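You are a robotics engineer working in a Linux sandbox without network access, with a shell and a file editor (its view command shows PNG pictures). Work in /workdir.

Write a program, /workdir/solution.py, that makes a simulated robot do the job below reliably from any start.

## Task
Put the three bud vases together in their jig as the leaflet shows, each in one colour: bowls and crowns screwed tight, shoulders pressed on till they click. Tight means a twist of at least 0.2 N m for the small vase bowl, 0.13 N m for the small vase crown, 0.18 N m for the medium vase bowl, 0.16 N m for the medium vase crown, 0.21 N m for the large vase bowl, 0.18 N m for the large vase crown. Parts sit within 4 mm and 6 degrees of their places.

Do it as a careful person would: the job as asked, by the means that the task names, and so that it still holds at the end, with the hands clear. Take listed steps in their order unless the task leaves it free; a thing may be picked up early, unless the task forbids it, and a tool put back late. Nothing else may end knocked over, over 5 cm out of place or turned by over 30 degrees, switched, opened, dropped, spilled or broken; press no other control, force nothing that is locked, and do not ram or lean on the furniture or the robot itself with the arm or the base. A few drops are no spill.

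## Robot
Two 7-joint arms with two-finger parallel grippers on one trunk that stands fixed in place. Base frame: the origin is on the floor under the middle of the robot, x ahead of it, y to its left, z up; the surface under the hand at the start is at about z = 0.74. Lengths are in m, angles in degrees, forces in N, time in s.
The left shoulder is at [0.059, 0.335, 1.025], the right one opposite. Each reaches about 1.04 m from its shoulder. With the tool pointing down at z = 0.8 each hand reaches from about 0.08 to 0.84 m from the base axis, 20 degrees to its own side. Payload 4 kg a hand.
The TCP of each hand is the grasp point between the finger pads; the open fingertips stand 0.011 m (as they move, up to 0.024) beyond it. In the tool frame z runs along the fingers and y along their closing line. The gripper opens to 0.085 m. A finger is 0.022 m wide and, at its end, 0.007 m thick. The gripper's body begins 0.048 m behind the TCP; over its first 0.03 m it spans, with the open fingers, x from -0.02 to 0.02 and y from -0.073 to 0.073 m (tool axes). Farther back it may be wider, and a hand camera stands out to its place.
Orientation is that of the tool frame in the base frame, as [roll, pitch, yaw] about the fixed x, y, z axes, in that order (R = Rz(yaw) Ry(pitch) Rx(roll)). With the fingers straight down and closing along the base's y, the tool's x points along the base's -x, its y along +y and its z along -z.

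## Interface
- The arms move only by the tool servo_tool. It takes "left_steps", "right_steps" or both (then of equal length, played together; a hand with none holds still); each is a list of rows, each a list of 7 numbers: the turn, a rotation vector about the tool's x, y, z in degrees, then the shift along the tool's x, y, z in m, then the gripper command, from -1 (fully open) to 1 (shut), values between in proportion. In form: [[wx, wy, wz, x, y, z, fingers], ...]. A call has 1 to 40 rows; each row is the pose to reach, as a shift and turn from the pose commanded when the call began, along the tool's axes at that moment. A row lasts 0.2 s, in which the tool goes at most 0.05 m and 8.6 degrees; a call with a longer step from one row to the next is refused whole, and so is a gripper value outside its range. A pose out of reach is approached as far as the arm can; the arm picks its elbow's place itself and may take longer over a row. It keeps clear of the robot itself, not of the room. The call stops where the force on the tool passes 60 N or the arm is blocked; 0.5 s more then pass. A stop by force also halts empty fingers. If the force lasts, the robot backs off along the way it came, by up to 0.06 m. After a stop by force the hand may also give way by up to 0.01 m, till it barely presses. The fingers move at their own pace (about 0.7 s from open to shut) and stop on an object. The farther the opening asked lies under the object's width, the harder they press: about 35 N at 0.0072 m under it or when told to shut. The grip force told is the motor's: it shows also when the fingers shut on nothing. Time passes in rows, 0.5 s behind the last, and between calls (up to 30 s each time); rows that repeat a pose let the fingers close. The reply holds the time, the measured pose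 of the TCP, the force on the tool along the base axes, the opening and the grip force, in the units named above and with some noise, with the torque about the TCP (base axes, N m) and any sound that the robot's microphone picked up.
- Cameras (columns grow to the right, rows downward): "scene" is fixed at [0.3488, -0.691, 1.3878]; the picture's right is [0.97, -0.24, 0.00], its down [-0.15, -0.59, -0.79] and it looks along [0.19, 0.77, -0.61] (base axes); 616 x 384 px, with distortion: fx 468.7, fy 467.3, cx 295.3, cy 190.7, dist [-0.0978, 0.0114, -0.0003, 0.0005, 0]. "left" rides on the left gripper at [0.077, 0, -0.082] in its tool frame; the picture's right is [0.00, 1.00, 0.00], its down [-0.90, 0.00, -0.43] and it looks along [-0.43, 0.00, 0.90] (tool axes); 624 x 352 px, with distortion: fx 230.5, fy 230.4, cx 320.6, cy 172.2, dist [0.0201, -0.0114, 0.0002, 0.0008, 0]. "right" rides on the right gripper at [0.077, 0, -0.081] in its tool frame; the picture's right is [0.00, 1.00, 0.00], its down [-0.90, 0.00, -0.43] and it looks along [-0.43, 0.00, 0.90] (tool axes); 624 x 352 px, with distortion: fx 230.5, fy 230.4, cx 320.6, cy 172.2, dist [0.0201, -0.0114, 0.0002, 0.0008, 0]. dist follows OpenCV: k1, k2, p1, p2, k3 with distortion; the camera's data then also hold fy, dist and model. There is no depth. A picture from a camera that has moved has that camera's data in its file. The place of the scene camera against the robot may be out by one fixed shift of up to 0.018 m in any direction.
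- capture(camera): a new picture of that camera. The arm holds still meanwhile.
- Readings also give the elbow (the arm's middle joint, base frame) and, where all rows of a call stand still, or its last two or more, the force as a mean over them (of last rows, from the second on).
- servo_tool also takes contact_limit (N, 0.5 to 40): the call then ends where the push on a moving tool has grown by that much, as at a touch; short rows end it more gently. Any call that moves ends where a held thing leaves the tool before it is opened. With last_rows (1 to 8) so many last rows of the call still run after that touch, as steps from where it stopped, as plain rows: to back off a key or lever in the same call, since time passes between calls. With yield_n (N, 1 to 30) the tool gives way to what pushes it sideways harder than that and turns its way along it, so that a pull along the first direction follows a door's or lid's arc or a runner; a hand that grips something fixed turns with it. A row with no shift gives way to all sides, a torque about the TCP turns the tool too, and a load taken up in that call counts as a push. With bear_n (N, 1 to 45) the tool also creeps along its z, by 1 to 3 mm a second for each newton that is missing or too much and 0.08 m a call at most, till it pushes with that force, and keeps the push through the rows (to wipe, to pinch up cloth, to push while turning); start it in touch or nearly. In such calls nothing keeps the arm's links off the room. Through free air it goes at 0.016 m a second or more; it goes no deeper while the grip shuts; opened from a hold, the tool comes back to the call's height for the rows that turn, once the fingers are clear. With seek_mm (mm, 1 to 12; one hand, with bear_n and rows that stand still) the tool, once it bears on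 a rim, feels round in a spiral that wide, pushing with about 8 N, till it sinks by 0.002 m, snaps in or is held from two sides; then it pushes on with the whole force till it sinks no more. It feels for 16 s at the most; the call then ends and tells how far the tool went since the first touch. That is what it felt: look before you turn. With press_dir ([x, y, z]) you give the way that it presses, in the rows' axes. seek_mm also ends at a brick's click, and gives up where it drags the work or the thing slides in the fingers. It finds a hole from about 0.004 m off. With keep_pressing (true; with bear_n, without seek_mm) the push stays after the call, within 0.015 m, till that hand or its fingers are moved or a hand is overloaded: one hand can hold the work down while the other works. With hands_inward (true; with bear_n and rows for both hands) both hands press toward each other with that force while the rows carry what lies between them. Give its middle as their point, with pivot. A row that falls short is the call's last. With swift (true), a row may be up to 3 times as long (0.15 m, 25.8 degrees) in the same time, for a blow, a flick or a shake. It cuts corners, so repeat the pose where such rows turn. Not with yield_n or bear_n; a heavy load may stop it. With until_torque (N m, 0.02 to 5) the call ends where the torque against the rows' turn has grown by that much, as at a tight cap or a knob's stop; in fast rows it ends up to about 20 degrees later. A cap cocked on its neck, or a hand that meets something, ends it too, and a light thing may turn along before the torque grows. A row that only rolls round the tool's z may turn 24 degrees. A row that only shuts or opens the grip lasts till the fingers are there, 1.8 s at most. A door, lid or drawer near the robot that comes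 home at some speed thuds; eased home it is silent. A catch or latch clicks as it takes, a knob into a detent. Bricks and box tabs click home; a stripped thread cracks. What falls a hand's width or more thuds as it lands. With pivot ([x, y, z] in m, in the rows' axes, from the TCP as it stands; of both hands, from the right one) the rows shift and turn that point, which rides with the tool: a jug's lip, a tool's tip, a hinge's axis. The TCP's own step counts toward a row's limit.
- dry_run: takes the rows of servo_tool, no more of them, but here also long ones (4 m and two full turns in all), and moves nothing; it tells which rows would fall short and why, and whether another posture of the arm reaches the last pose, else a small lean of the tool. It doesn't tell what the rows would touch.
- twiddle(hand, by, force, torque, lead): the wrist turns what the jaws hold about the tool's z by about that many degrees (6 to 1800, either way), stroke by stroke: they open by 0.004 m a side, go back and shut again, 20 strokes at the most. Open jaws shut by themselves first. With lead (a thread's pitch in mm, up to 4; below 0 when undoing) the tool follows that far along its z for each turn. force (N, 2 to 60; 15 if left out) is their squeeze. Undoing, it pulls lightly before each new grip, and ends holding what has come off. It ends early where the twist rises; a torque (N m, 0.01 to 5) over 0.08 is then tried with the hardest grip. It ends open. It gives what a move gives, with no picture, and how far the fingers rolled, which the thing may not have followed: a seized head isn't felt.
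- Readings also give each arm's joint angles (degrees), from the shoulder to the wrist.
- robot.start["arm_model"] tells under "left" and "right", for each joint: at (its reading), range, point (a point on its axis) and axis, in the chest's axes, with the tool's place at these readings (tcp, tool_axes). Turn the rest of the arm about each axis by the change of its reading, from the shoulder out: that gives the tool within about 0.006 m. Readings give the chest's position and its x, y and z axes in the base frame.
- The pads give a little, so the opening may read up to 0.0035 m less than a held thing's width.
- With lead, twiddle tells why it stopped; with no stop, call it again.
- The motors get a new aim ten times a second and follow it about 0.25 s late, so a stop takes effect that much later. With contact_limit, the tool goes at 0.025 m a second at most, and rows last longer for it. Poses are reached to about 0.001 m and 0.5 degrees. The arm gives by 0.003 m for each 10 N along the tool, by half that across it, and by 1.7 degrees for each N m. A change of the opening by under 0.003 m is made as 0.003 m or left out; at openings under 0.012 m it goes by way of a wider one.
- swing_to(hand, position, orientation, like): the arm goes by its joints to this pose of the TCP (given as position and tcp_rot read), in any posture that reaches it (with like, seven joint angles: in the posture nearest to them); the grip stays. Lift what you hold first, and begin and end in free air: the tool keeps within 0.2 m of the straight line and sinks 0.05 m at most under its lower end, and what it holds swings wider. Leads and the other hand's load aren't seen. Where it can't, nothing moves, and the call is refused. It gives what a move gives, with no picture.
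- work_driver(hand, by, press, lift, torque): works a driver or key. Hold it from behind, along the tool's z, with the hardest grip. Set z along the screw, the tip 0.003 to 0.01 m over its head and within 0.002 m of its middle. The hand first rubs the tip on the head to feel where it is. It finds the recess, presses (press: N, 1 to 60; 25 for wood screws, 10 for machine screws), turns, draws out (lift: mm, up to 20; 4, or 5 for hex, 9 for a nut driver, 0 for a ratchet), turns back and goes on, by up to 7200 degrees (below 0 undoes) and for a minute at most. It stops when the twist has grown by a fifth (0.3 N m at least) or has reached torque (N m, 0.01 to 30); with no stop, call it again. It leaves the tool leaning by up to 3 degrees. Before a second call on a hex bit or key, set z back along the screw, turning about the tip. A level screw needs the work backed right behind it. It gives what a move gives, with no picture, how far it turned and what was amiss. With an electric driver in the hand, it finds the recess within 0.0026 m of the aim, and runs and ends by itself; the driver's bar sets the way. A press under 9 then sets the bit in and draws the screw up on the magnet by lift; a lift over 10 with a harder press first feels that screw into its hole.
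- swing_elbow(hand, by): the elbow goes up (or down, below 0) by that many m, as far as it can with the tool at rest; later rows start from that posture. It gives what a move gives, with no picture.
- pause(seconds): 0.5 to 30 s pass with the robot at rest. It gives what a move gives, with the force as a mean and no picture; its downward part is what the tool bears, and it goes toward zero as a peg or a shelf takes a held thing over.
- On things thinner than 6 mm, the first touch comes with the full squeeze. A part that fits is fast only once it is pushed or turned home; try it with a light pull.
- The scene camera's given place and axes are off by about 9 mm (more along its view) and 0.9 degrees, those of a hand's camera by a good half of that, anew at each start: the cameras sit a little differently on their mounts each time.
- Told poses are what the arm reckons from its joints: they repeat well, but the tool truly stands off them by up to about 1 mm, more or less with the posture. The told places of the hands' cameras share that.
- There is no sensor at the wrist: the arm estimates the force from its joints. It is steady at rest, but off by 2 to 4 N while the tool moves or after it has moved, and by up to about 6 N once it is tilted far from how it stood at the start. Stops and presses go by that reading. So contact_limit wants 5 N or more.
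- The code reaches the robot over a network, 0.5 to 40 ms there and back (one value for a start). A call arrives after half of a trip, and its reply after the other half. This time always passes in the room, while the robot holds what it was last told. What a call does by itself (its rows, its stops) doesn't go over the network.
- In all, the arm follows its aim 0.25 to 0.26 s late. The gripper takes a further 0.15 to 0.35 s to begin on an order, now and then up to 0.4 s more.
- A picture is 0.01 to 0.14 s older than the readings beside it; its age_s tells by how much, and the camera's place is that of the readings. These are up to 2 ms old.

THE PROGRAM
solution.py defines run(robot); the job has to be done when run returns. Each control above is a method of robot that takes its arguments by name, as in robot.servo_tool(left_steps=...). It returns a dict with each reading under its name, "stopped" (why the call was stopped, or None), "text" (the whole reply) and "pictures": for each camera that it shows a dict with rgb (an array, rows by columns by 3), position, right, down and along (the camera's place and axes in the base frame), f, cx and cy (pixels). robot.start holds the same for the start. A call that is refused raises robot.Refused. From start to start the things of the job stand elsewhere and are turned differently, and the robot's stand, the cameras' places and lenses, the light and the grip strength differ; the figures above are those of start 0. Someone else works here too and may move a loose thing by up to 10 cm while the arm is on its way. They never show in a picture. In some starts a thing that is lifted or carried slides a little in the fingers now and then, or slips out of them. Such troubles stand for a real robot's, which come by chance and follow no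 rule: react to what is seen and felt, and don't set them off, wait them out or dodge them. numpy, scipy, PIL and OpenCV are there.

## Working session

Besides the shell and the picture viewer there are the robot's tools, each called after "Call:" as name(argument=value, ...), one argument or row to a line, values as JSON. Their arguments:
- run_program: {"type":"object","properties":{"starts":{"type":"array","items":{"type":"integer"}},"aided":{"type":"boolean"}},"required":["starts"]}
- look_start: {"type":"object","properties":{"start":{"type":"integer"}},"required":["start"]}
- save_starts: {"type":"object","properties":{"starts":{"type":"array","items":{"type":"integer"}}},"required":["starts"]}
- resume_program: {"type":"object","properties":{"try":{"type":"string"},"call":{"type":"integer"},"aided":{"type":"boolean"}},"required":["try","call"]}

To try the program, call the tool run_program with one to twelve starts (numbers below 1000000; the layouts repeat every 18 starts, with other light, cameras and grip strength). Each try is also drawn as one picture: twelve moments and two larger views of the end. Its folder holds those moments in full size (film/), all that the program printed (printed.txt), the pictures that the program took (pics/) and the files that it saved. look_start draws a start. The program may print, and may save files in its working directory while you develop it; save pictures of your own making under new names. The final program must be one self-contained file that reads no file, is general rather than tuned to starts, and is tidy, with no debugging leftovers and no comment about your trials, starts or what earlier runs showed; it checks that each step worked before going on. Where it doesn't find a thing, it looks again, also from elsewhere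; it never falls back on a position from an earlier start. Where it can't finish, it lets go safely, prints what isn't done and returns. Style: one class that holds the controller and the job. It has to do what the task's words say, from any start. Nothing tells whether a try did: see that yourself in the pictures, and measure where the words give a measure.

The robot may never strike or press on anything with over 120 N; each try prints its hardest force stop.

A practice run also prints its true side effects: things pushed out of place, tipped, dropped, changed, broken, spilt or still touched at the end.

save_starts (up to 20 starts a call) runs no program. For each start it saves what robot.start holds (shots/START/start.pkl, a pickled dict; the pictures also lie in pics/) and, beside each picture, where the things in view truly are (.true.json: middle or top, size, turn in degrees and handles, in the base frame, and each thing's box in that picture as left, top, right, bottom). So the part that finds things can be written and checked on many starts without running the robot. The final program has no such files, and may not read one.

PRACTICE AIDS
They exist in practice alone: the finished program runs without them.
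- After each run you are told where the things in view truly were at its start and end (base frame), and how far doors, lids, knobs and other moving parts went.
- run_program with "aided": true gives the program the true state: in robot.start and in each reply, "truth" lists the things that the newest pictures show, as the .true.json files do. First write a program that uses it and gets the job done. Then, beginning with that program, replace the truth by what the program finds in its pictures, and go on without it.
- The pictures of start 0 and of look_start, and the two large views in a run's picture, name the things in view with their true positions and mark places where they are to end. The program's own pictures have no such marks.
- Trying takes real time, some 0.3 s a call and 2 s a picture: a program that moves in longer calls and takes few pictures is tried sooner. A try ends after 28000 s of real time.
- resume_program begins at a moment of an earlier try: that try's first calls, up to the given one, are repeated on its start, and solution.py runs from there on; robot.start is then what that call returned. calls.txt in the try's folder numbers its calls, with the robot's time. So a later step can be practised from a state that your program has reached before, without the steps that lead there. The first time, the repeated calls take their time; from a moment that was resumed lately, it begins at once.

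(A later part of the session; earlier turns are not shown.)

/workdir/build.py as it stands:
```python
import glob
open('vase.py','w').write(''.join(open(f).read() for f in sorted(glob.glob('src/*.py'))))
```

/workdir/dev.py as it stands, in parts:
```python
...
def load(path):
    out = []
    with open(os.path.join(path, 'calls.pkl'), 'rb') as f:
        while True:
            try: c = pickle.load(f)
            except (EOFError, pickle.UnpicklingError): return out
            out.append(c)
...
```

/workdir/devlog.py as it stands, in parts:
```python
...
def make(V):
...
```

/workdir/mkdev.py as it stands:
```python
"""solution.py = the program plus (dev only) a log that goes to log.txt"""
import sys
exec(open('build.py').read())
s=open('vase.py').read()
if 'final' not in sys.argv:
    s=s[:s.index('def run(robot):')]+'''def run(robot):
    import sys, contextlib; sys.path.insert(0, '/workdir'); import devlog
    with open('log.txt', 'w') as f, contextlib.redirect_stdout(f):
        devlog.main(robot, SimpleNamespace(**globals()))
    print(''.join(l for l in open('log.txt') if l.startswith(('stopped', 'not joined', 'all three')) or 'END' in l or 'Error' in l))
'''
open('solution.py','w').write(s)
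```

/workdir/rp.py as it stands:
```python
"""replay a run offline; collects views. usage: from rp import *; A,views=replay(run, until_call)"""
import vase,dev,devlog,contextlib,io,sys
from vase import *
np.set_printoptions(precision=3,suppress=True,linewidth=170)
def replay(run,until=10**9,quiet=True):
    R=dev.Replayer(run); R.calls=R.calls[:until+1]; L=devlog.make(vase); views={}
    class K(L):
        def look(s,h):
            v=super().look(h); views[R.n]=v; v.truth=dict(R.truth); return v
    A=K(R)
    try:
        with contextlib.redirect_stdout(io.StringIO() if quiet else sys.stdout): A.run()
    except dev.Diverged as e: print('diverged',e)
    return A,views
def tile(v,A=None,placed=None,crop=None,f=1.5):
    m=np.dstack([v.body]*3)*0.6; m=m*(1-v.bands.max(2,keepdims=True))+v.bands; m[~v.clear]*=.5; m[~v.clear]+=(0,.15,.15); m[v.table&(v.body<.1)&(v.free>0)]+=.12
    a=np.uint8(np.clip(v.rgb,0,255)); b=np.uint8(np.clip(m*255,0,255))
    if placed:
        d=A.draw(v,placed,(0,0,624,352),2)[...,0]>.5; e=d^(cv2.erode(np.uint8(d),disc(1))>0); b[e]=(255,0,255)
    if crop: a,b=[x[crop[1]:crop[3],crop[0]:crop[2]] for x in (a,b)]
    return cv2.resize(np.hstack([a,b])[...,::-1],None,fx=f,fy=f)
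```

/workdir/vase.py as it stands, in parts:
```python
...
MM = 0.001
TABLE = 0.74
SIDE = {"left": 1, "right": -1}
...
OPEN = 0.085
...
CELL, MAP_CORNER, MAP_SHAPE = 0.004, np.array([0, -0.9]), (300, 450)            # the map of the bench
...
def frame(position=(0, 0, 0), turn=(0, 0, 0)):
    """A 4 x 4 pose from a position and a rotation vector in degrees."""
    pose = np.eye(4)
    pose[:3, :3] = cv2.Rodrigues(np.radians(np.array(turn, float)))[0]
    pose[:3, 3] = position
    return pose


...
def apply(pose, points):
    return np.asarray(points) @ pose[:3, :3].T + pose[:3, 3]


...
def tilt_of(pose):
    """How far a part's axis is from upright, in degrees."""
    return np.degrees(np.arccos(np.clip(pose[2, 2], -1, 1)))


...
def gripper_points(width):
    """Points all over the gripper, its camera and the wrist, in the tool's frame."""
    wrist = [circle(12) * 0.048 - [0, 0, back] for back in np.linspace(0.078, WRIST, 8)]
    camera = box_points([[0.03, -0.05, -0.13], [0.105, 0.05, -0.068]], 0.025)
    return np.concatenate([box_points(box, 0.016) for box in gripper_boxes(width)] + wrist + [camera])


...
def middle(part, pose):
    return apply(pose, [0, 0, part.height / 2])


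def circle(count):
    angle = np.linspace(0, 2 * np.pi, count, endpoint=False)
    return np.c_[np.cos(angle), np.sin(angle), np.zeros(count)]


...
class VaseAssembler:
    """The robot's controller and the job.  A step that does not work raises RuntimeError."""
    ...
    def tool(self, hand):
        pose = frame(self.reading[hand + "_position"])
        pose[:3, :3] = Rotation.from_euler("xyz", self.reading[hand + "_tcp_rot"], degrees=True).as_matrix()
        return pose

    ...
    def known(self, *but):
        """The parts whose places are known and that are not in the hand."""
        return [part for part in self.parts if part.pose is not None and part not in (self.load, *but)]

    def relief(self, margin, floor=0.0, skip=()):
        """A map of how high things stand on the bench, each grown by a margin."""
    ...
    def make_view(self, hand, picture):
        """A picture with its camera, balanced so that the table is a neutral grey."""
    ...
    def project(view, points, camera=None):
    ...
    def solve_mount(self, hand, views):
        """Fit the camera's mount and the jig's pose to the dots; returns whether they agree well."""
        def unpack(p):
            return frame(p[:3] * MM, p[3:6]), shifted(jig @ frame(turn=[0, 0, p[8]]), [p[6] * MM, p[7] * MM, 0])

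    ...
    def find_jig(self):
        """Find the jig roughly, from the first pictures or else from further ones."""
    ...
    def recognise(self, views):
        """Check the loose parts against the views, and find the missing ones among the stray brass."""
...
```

```bash
cd /workdir && timeout 560 python3 t_plan.py
```

```text
0 [0.509 0.078] 3s L0 L0 L0 FAIL[0.222 0.037] R0 L0 r0>L0 R0 R0 L0 L0 l-20>R-45 L0 R0 l45>L0
1 [ 0.551 -0.021] 3s L0 L0 L0 R0 L0 R0 R0 R0 r20>R0 R0 r50>L0 R-45 R0 R0 FAIL[0.376 0.273]
2 [ 0.56  -0.033] 7s L0 L0 l20>L0 L0 L0 l0>R0 R0 R0 R0 R0 L0 l5>R-45 l25>L0 R0 R0
3 [0.509 0.042] 4s L0 L0 L0 FAIL[0.223 0.075] L0 l-30>L0 R0 R0 r50>R0 R0 L0 L-45 L0 r35>R0 L0
4 [ 0.566 -0.042] 3s L0 L0 l0>R0 R0 L0 l50>R0 R0 L0 R0 R0 L0 R-30 L0 r55>R0 l0>R0
5 [0.617 0.081] 3s L0 L0 L0 FAIL[ 0.026 -0.17 ] L0 L0 L0 r10>L0 R0 FAIL[ 0.355 -0.247] L0 r15>R-45 l20>L0 L0 l20>R0
6 [ 0.608 -0.075] 7s L0 L0 l25>R0 R0 R0 l10>R0 r20>R0 R0 R0 R0 l20>R0 R-45 L0 r30>R0 l0>R0
7 [ 0.563 -0.033] 3s L0 L0 L0 l-35>L0 L0 l0>R0 r50>R0 R0 R0 R0 R0 R-45 L0 R0 l5>R0
8 [ 0.611 -0.081] 7s L0 l0>R0 l30>R0 r-20>R0 R0 R0 r15>R0 R0 R0 R0 R0 R-45 L0 R0 l15>R0
9 [ 0.563 -0.024] 7s L0 L0 L0 L0 l15>L0 l0>R0 r15>R0 R0 R0 R0 l50>L0 R-45 L0 r-25>R0 l0>R0
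10 [ 0.611 -0.069] 7s L0 L0 l20>R0 r20>R0 l10>R0 R0 R0 R0 R0 r-20>R0 l40>R0 r40>R-45 L0 r20>R0 l0>R0
11 [0.569 0.024] 3s L0 L0 L0 l-20>L0 L0 L0 r0>L0 R0 R0 r0>L0 L0 R-45 r5>L0 FAIL[ 0.304 -0.262] l10>R0
12 [0.557 0.084] 2s L0 L0 L0 r0>L0 L0 l30>R0 L0 L0 r15>R0 L0 L0 L-45 L0 FAIL[ 0.296 -0.219] L0
13 [ 0.557 -0.123] 4s L0 L0 l0>R0 L0 R0 R0 R0 r40>R0 R0 R0 r45>R0 r-10>R-45 l45>L0 R0 l0>R0
14 [ 0.554 -0.096] 9s L0 L0 l0>R0 L0 l50>L0 R0 R0 L0 r35>R0 R0 R0 R-45 r-25>R0 R0 FAIL[0.323 0.261]
15 [ 0.605 -0.015] 11s L0 L0 l0>R0 L0 l-20>L0 l0>R0 r10>L0 R0 R0 r-25>L0 l25>L0 r25>R-45 L0 L0 l0>R0
16 [ 0.557 -0.006] 3s L0 L0 L0 l-20>L0 R0 R0 R0 L0 l50>R0 r15>R0 R0 R-45 FAIL[0.225 0.123] R0 FAIL[0.363 0.268]
17 [ 0.512 -0.072] 9s L0 L0 L0 L0 r40>R0 FAIL[0.23  0.034] r-5>R0 R0 R0 R0 L0 R-45 R0 R0 l0>R0
```

```bash
cd /workdir && python3 - <<'E'
import json,glob
for k in range(18):
    t={}
    for f in glob.glob(f'shots/{k}/**/*.true.json',recursive=True):
        d=json.load(open(f))
        for e in (d if isinstance(d,list) else d['things']): t[e['name']]=e
    print(k,{n:(e['centre'],e.get('size'),e.get('yaw')) for n,e in t.items() if 'vase' not in n or 'jig' in n})
E
cat > t8.py <<'E'
"""replay a recorded survey's views into the new code; draw the map. usage: t8.py RUN..."""
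from rp import *
import pickle,time
def survey_views(run):
    """views of the old recording's survey, made with the present code"""
    calls=dev.load(run); st=dev.unpack(calls[0][2]); R=SimpleNamespace(start=st,truth={},n=0,Refused=Exception)
    for t in st.get('truth',[]): R.truth[t['name']]=t
    A=devlog.make(vase)(R); A.find_jig(); views={'left':[],'right':[]}
    for name,kw,rep,dt in calls[1:]:
        if isinstance(rep,str): continue
        if name=='servo_tool' and 'contact_limit' in kw: break
        for t in rep.get('truth',[]): R.truth.setdefault(t['name'],t)
        if name=='capture':
            h=kw['camera']
            if h=='left' and views['right']: break
            if len(views[h])<11: views[h].append(A.make_view(h,dev.unpack(rep)['pictures'][h]))
            if len(views['right'])==11: break
        else: A.reading=rep
    return A,views
if __name__=='__main__':
    ims=[]
    for run in sys.argv[1:]:
        A,views=survey_views(run); print(run,{h:len(v) for h,v in views.items()})
        for h in SIDE: print(A.solve_mount(h,views[h][:5]),A.solve_mount(h,views[h]))
        V=views['left']+views['right']; t=time.time(); A.recognise(V)
        for p in A.known():
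            e=np.linalg.norm(middle(p,p.pose)-A.robot.truth[p.name]['centre'])
            if e>.002 or tilt_of(p.pose)>1: print('  BAD',p.name,e,tilt_of(p.pose))
        m=np.zeros(MAP_SHAPE+(3,),np.uint8); m[A.ground]=(90,90,90); m[A.bench<-.5]+=np.uint8((0,0,110)); m[A.blocked]+=np.uint8((110,0,0)); m[A.relief(0)>TABLE]=(0,200,255)
        ims.append(cv2.resize(m[::-1,::-1][:260,40:400],None,fx=2,fy=2,interpolation=cv2.INTER_NEAREST))
        S={a:getattr(A,a) for a in ('jig','mount','parts','bench','blocked','ground','wall','busy','opening')}; S['start']={k:v for k,v in A.robot.start.items() if k!='pictures'}
        pickle.dump(S,open('v/state_%s.pkl'%run.split('start')[1],'wb'))
    ims+=[ims[0]*0]*(len(ims)%2)
    cv2.imwrite('v/a.png',np.vstack([np.hstack(ims[i:i+2]) for i in range(0,len(ims),2)]))
E
timeout 560 python3 t8.py runs/016_start{0,1,3,5,12,13}
```

```text
0 {}
1 {}
2 {'leaflet': ([0.915, -0.105, 0.873], [0.42, 0.193, 0.265], -85.0)}
3 {}
4 {}
5 {}
6 {}
7 {}
8 {}
9 {}
10 {}
11 {}
12 {'leaflet': ([0.911, 0.157, 0.873], [0.42, 0.193, 0.265], -89.0)}
13 {}
14 {}
15 {}
16 {}
17 {'leaflet': ([0.88, -0.067, 0.873], [0.42, 0.193, 0.265], -89.0)}
runs/016_start0 {'left': 11, 'right': 11}
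True True
True TrueTraceback (most recent call last):
  File "/workdir/t8.py", line 25, in <module>
    V=views['left']+views['right']; t=time.time(); A.recognise(V)
                                                   ~~~~~~~~~~~^^^
  File "/workdir/devlog.py", line 21, in recognise
    t=time.time(); m=s.missing(); old=[p.pose for p in s.parts]; super().recognise(views)
                                                                 ~~~~~~~~~~~~~~~~~^^^^^^^
  File "/workdir/vase.py", line 860, in recognise
    likeness, part, pose = self.identify(lump, views, tumbled)
                           ~~~~~~~~~~~~~^^^^^^^^^^^^^^^^^^^^^^
  File "/workdir/vase.py", line 812, in identify
    pose, likeness = self.refit(part, pose, views, (5, 2.5, 0.8))
                     ~~~~~~~~~~^^^^^^^^^^^^^^^^^^^^^^^^^^^^^^^^^^
  File "/workdir/vase.py", line 771, in refit
    motion, likeness = self.fit([(part, pose)], views, [10, 10, 0, 0, 0, 20 * turns], self.known(part), blurs=blurs)
                       ~~~~~~~~^^^^^^^^^^^^^^^^^^^^^^^^^^^^^^^^^^^^^^^^^^^^^^^^^^^^^^^^^^^^^^^^^^^^^^^^^^^^^^^^^^^^^
  File "/workdir/devlog.py", line 19, in fit
    s.last=super().fit(placed,*a,**k); return s.last
           ~~~~~~~~~~~^^^^^^^^^^^^^^^
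  File "/workdir/vase.py", line 739, in fit
    miss = misses(p, blur)
  File "/workdir/vase.py", line 729, in misses
    - np.dstack([w.body, w.bands[..., size]])) * w.weight for w in windows]
                                      ^^^^
NameError: name 'size' is not defined. Did you mean: 'slice'?
```

```bash
cd /workdir && sed -i 's/np.dstack(\[w.body, w.bands\[..., size\]\])/np.dstack([w.body, w.bands[..., w.size]])/' src/d_see.py && cat > lint.py <<'E'
"""undefined names, unknown self attributes, unused names, long lines"""
import symtable,builtins,ast,re,sys
f=sys.argv[1] if len(sys.argv)>1 else 'vase.py'; s=open(f).read(); top=symtable.symtable(s,f,'exec')
G={x.get_name() for x in top.get_symbols() if x.is_assigned() or x.is_imported() or x.is_namespace()}|set(dir(builtins))
def walk(t):
    for x in t.get_symbols():
        if x.is_global() and x.is_referenced() and x.get_name() not in G: print('UNDEFINED',x.get_name(),'in',t.get_name(),t.get_lineno())
    for c in t.get_children(): walk(c)
walk(top)
tree=ast.parse(s); defs={n.name:n for n in ast.walk(tree) if isinstance(n,ast.FunctionDef)}
attrs=[n for n in ast.walk(tree) if isinstance(n,ast.Attribute) and isinstance(n.value,ast.Name) and n.value.id=='self']
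own={n.attr for n in attrs if isinstance(n.ctx,ast.Store)}|set(defs)
for n in attrs:
    if n.attr not in own: print('NO ATTR',n.attr,n.lineno)
for n in (G-set(dir(builtins)))|own:
    if len(re.findall(r'\b'+n+r'\b',s))<2 and n!='__init__': print('UNUSED',n)
for c in ast.walk(tree):
    if isinstance(c,ast.Call) and isinstance(c.func,ast.Attribute) and isinstance(c.func.value,ast.Name) and c.func.value.id=='self' and c.func.attr in defs and not any(isinstance(a,ast.Starred) for a in c.args):
        d=defs[c.func.attr]; n=len(d.args.args)-(not d.decorator_list); k=len(c.args)+len([x for x in c.keywords if x.arg in [a.arg for a in d.args.args]])
        if k<n-len(d.args.defaults) or (k>n and not d.args.vararg): print('ARGS',c.func.attr,c.lineno)
print('long lines:',[i+1 for i,l in enumerate(s.split('\n')) if len(l)>120])
E
python3 mkdev.py && python3 lint.py && timeout 560 python3 t8.py runs/016_start{0,1,3,5,12,13}
```

```text
long lines: [296, 606, 817, 885, 913, 988, 991, 1092, 1109, 1112, 1238]
runs/016_start0 {'left': 11, 'right': 11}
True True
True True
  93.2 #0 recognise 22 views 11s missing [] moved []
  93.2 #0    jig [0.5111, 0.0801] [0.5119, 0.0797] wall 0.676 tilted []
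runs/016_start1 {'left': 11, 'right': 11}
True True
True True
  84.7 #0 recognise 22 views 44s missing ['large crown'] moved []
  84.7 #0    jig [0.5608, -0.021] [0.5617, -0.0202] wall 0.572 tilted []
runs/016_start3 {'left': 11, 'right': 11}
True True
True True
  89.2 #0 recognise 22 views 13s missing [] moved []
  89.2 #0    jig [0.5112, 0.0306] [0.5113, 0.0305] wall 0.624 tilted []
runs/016_start5 {'left': 11, 'right': 11}
True True
True True
  84.6 #0 recognise 22 views 16s missing [] moved []
  84.6 #0    jig [0.6114, 0.0792] [0.6106, 0.0791] wall 0.672 tilted []
  BAD small vase stem 0.002400137798731898 0.0
  BAD large vase stem 0.0020511872869453836 0.0
  BAD small vase bowl 0.0020898320535249417 0.0
runs/016_start12 {'left': 11, 'right': 11}
True True
True True
  88.6 #0 recognise 22 views 19s missing [] moved []
  88.6 #0    jig [0.5609, 0.0804] [0.5614, 0.0806] wall 0.672 tilted []
  BAD large vase crown 0.00220779930465757 0.0
runs/016_start13 {'left': 11, 'right': 11}
True True
True True
  84.9 #0 recognise 22 views 19s missing [] moved []
  84.9 #0    jig [0.5615, -0.119] [0.5614, -0.1203] wall 0.479 tilted []
```

View /workdir/v/a.png

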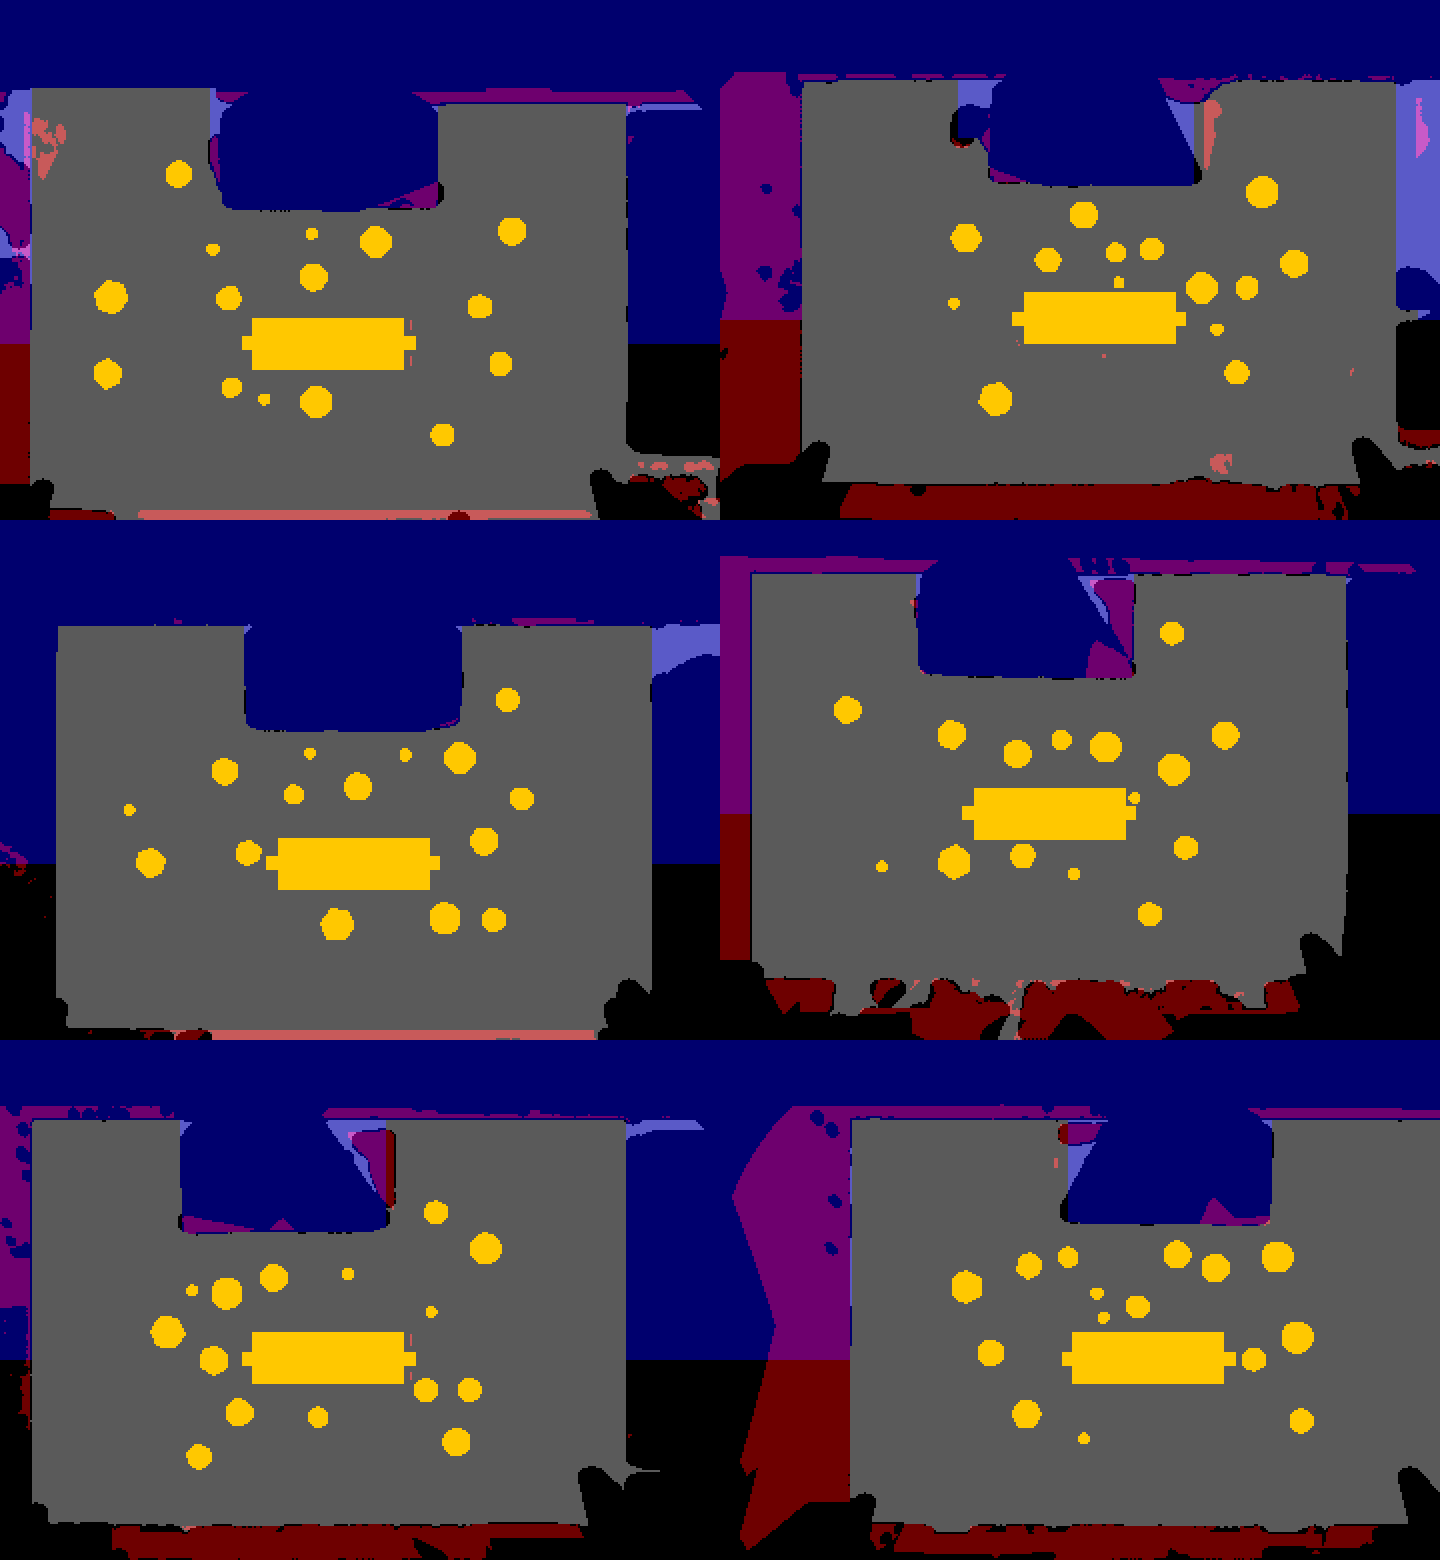

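```bash
cd /workdir && ls shots/1 shots/1/pics; python3 - <<'E'
import cv2,numpy as np,glob
ims=[cv2.imread(glob.glob(f'shots/{k}/pics/*scene.png')[0]) for k in (1,5,12,16)]
im=np.vstack([np.hstack(ims[:2]),np.hstack(ims[2:])]); cv2.imwrite('v/a.png',cv2.resize(im,None,fx=1.25,fy=1.25))
E
```

```text
shots/1:
pics
start.pkl

shots/1/pics:
000_left.json
000_left.png
000_left.true.json
000_right.json
000_right.png
000_right.true.json
000_scene.json
000_scene.png
000_scene.true.json
```

View /workdir/v/a.png

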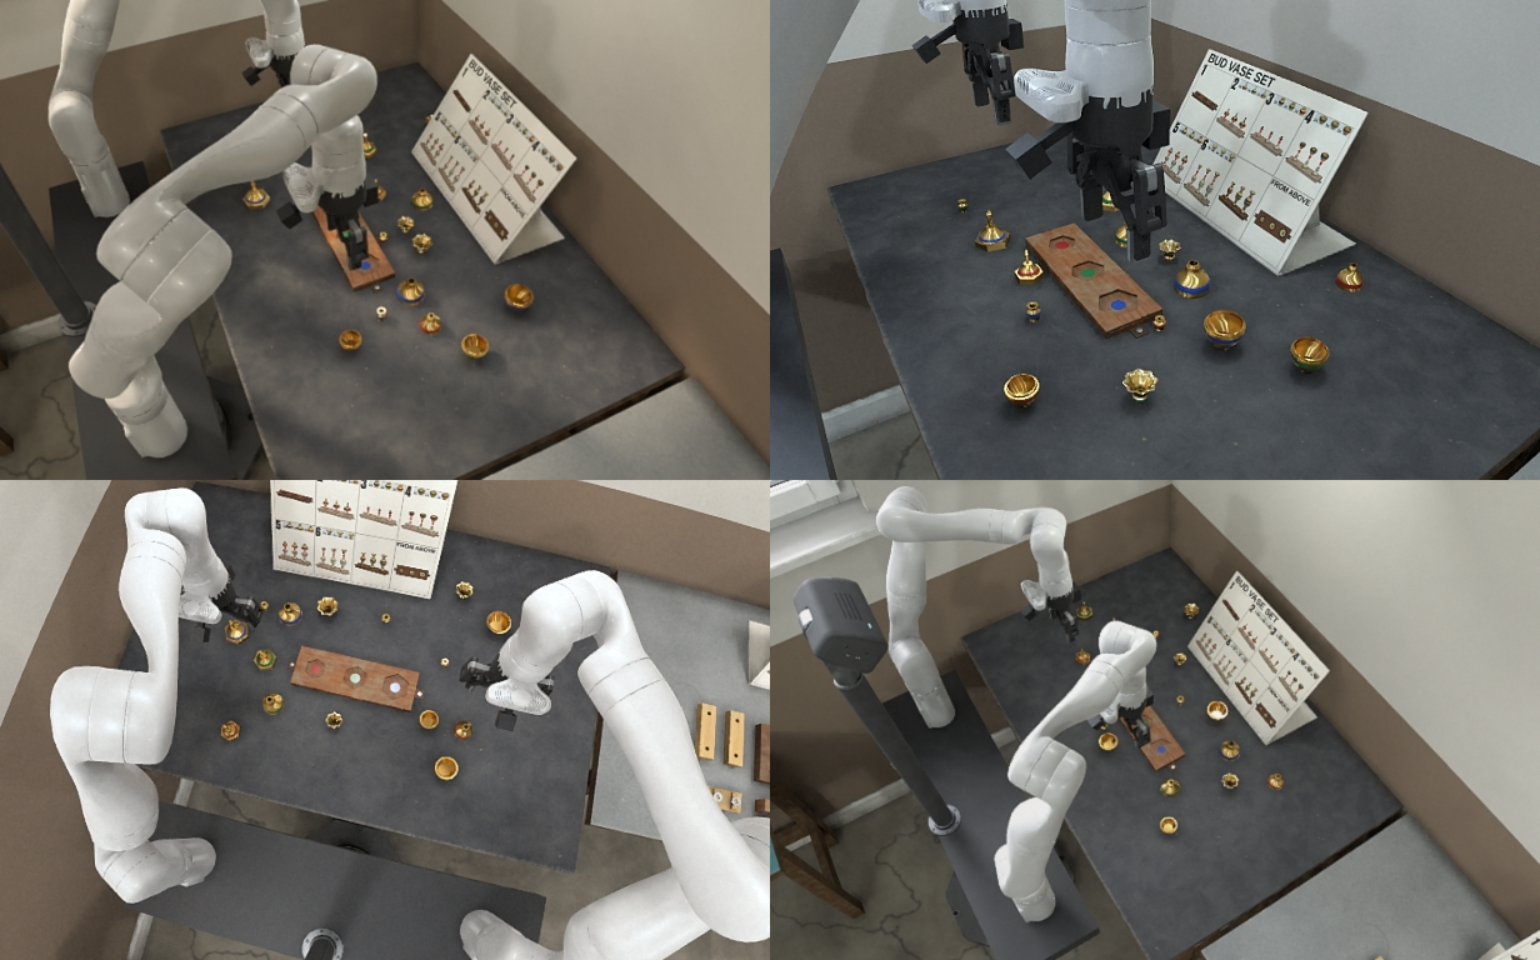

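```bash
cd /workdir && cat > t9.py <<'E'
from vase import *
import pickle,json,glob
ims=[]
for k in (5,2,17):
    st=pickle.load(open(f'shots/{k}/start.pkl','rb')); A=VaseAssembler(SimpleNamespace(start=st)); p=st['pictures']['scene']
    cam=frame(p['position']); cam[:3,:3]=np.c_[p['right'],p['down'],p['along']]; v=SimpleNamespace(camera=cam,lens=p)
    im=cv2.resize(p['rgb'][...,::-1],None,fx=3,fy=3,interpolation=cv2.INTER_CUBIC); im2=im.copy()
    for h in SIDE:
        for q in A.project(v,apply(A.tool(h),gripper_points(OPEN))): cv2.circle(im2,tuple(np.int32((q+.5)*3)),1,(0,255,0),-1)
    c=np.int32(A.project(v,apply(A.tool('right'),[0,0,-.08]))*3); x,y=np.clip(c-250,0,[1848-500,1152-500])
    ims.append(np.vstack([im[y:y+500,x:x+500],im2[y:y+500,x:x+500]]))
cv2.imwrite('v/a.png',np.hstack(ims))
E
python3 t9.py
```

```text
(no output)
```

View /workdir/v/a.png

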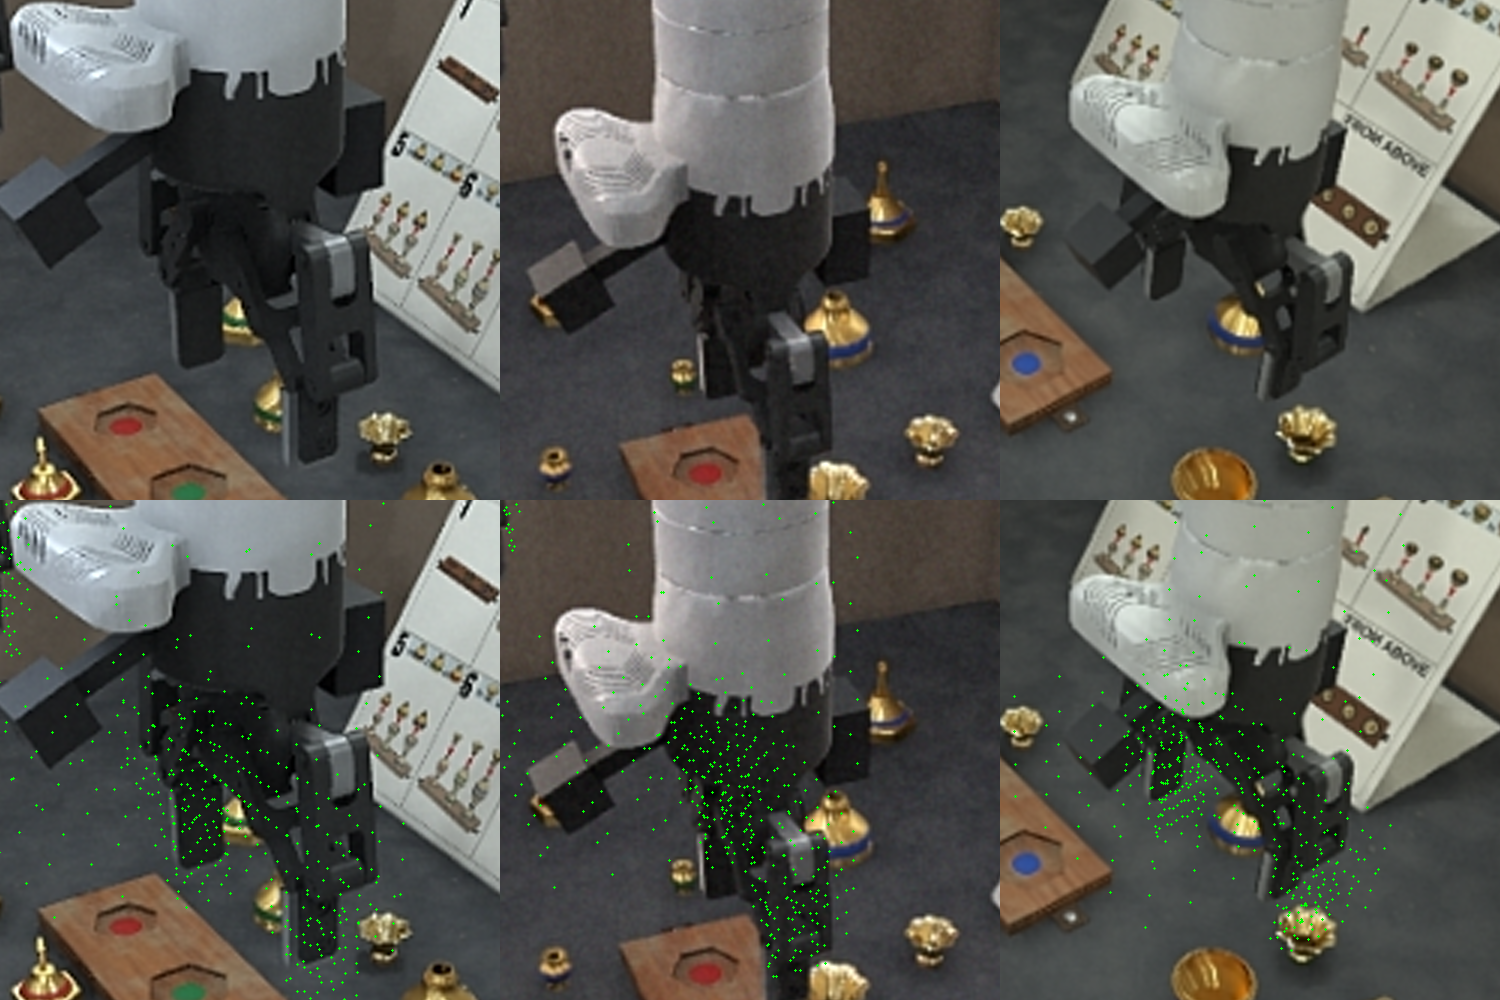

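```bash
cd /workdir && cat > t9.py <<'E'
from vase import *
import pickle,json,glob,itertools
B=[[[.06,-.018,-.112],[.102,.018,-.07]],[[.03,-.047,-.175],[.088,.047,-.125]],[[-.062,-.02,-.125],[-.035,.02,-.08]]]
def wire(im,v,T,b,col):
    P=np.array(list(itertools.product(*zip(*b)))); Q=np.int32((A.project(v,apply(T,P))+.5)*4)
    for i,j in itertools.combinations(range(8),2):
        if (P[i]!=P[j]).sum()==1: cv2.line(im,tuple(Q[i]),tuple(Q[j]),col,1)
ims=[]
for k in (5,2,17,12,3,9):
    st=pickle.load(open(f'shots/{k}/start.pkl','rb')); A=VaseAssembler(SimpleNamespace(start=st)); p=st['pictures']['scene']
    cam=frame(p['position']); cam[:3,:3]=np.c_[p['right'],p['down'],p['along']]; v=SimpleNamespace(camera=cam,lens=p)
    t=json.load(open(f'shots/{k}/pics/000_scene.true.json')); t=t if isinstance(t,list) else t['things']; t=[e for e in t if 'stem' in e['name'] or 'bowl' in e['name'] or 'crown' in e['name'] or 'should' in e['name']]
    key=[x for x in t[0] if 'box' in x][0]
    X=np.array([e['centre'] for e in t]); U=np.array([[(e[key][0]+e[key][2])/2,(e[key][1]+e[key][3])/2] for e in t])
    r=least_squares(lambda q:np.r_[(A.project(v,X,cam@frame(q[:3]*MM,q[3:]))-U).ravel(),q/[8,8,8,1,1,1]],np.zeros(6),loss='soft_l1'); v.camera=cam@frame(r.x[:3]*MM,r.x[3:]); print(r.x.round(1))
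    im=cv2.resize(p['rgb'][...,::-1],None,fx=4,fy=4,interpolation=cv2.INTER_CUBIC); im=np.uint8(255*(im/255)**.7)
    for h in SIDE:
        for b in B: wire(im,v,A.tool(h),b,(0,255,0))
        for z in (-.09,-.15,-.2): cv2.polylines(im,[np.int32((A.project(v,apply(A.tool(h),circle(24)*.048+[0,0,z]))+.5)*4)],True,(0,0,255),1)
    c=np.int32(A.project(v,apply(A.tool('right'),[0.015,0,-.1]))*4); x,y=np.clip(c-250,0,[616*4-500,384*4-500])
    ims.append(im[y:y+500,x:x+500])
cv2.imwrite('v/a.png',np.vstack([np.hstack(ims[:3]),np.hstack(ims[3:])]))
E
python3 t9.py
```

```text
Traceback (most recent call last):
  File "/workdir/t9.py", line 14, in <module>
    X=np.array([e['centre'] for e in t]); U=np.array([[(e[key][0]+e[key][2])/2,(e[key][1]+e[key][3])/2] for e in t])
                                                        ~^^^^^
KeyError: 'box'
```

View /workdir/v/a.png

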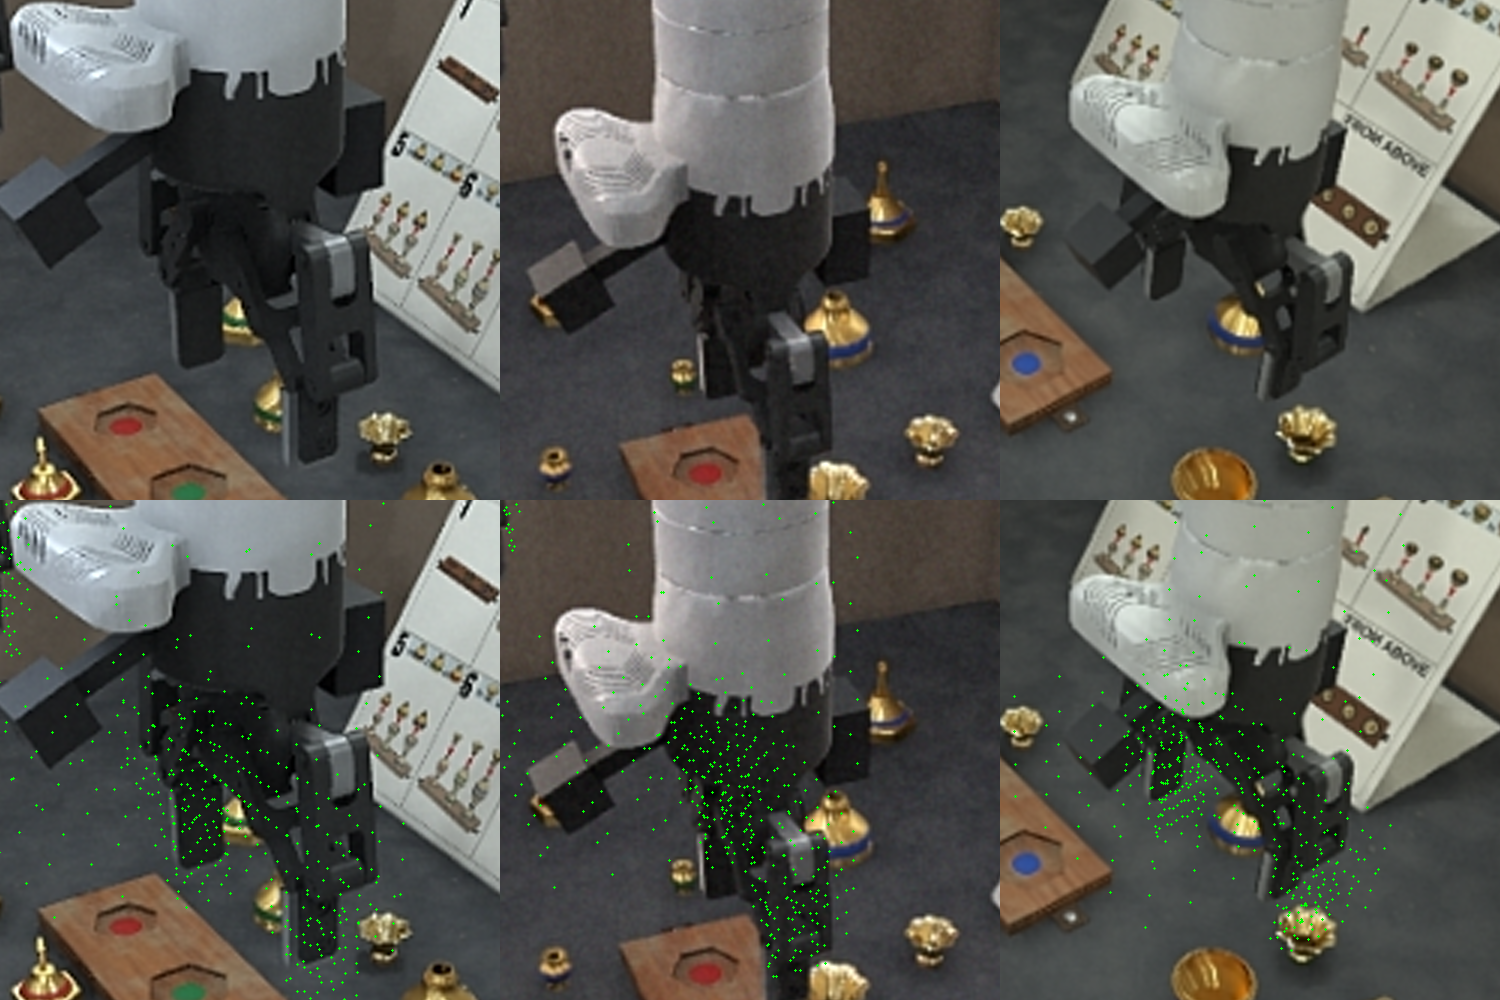

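```bash
cd /workdir && sed -i "s/key=\[x for x in t\[0\] if 'box' in x\]\[0\]/key='box'; t=[e for e in t if 'box' in e]/" t9.py && python3 t9.py
```

```text
[-3.6 35.4  0.7  1.4  0.3 -0.2]
[ 2.1  2.6 -5.1  1.3  0.2 -0.6]
[  1.   11.5 -13.8  -0.8   0.2  -0.5]
[ 3.   1.7 -6.9 -1.1 -0.1  0.9]
[-1.   2.3  0.2 -0.8 -0.8  0.9]
[ 6.4  0.5 -6.7 -0.5  1.  -0.9]
```

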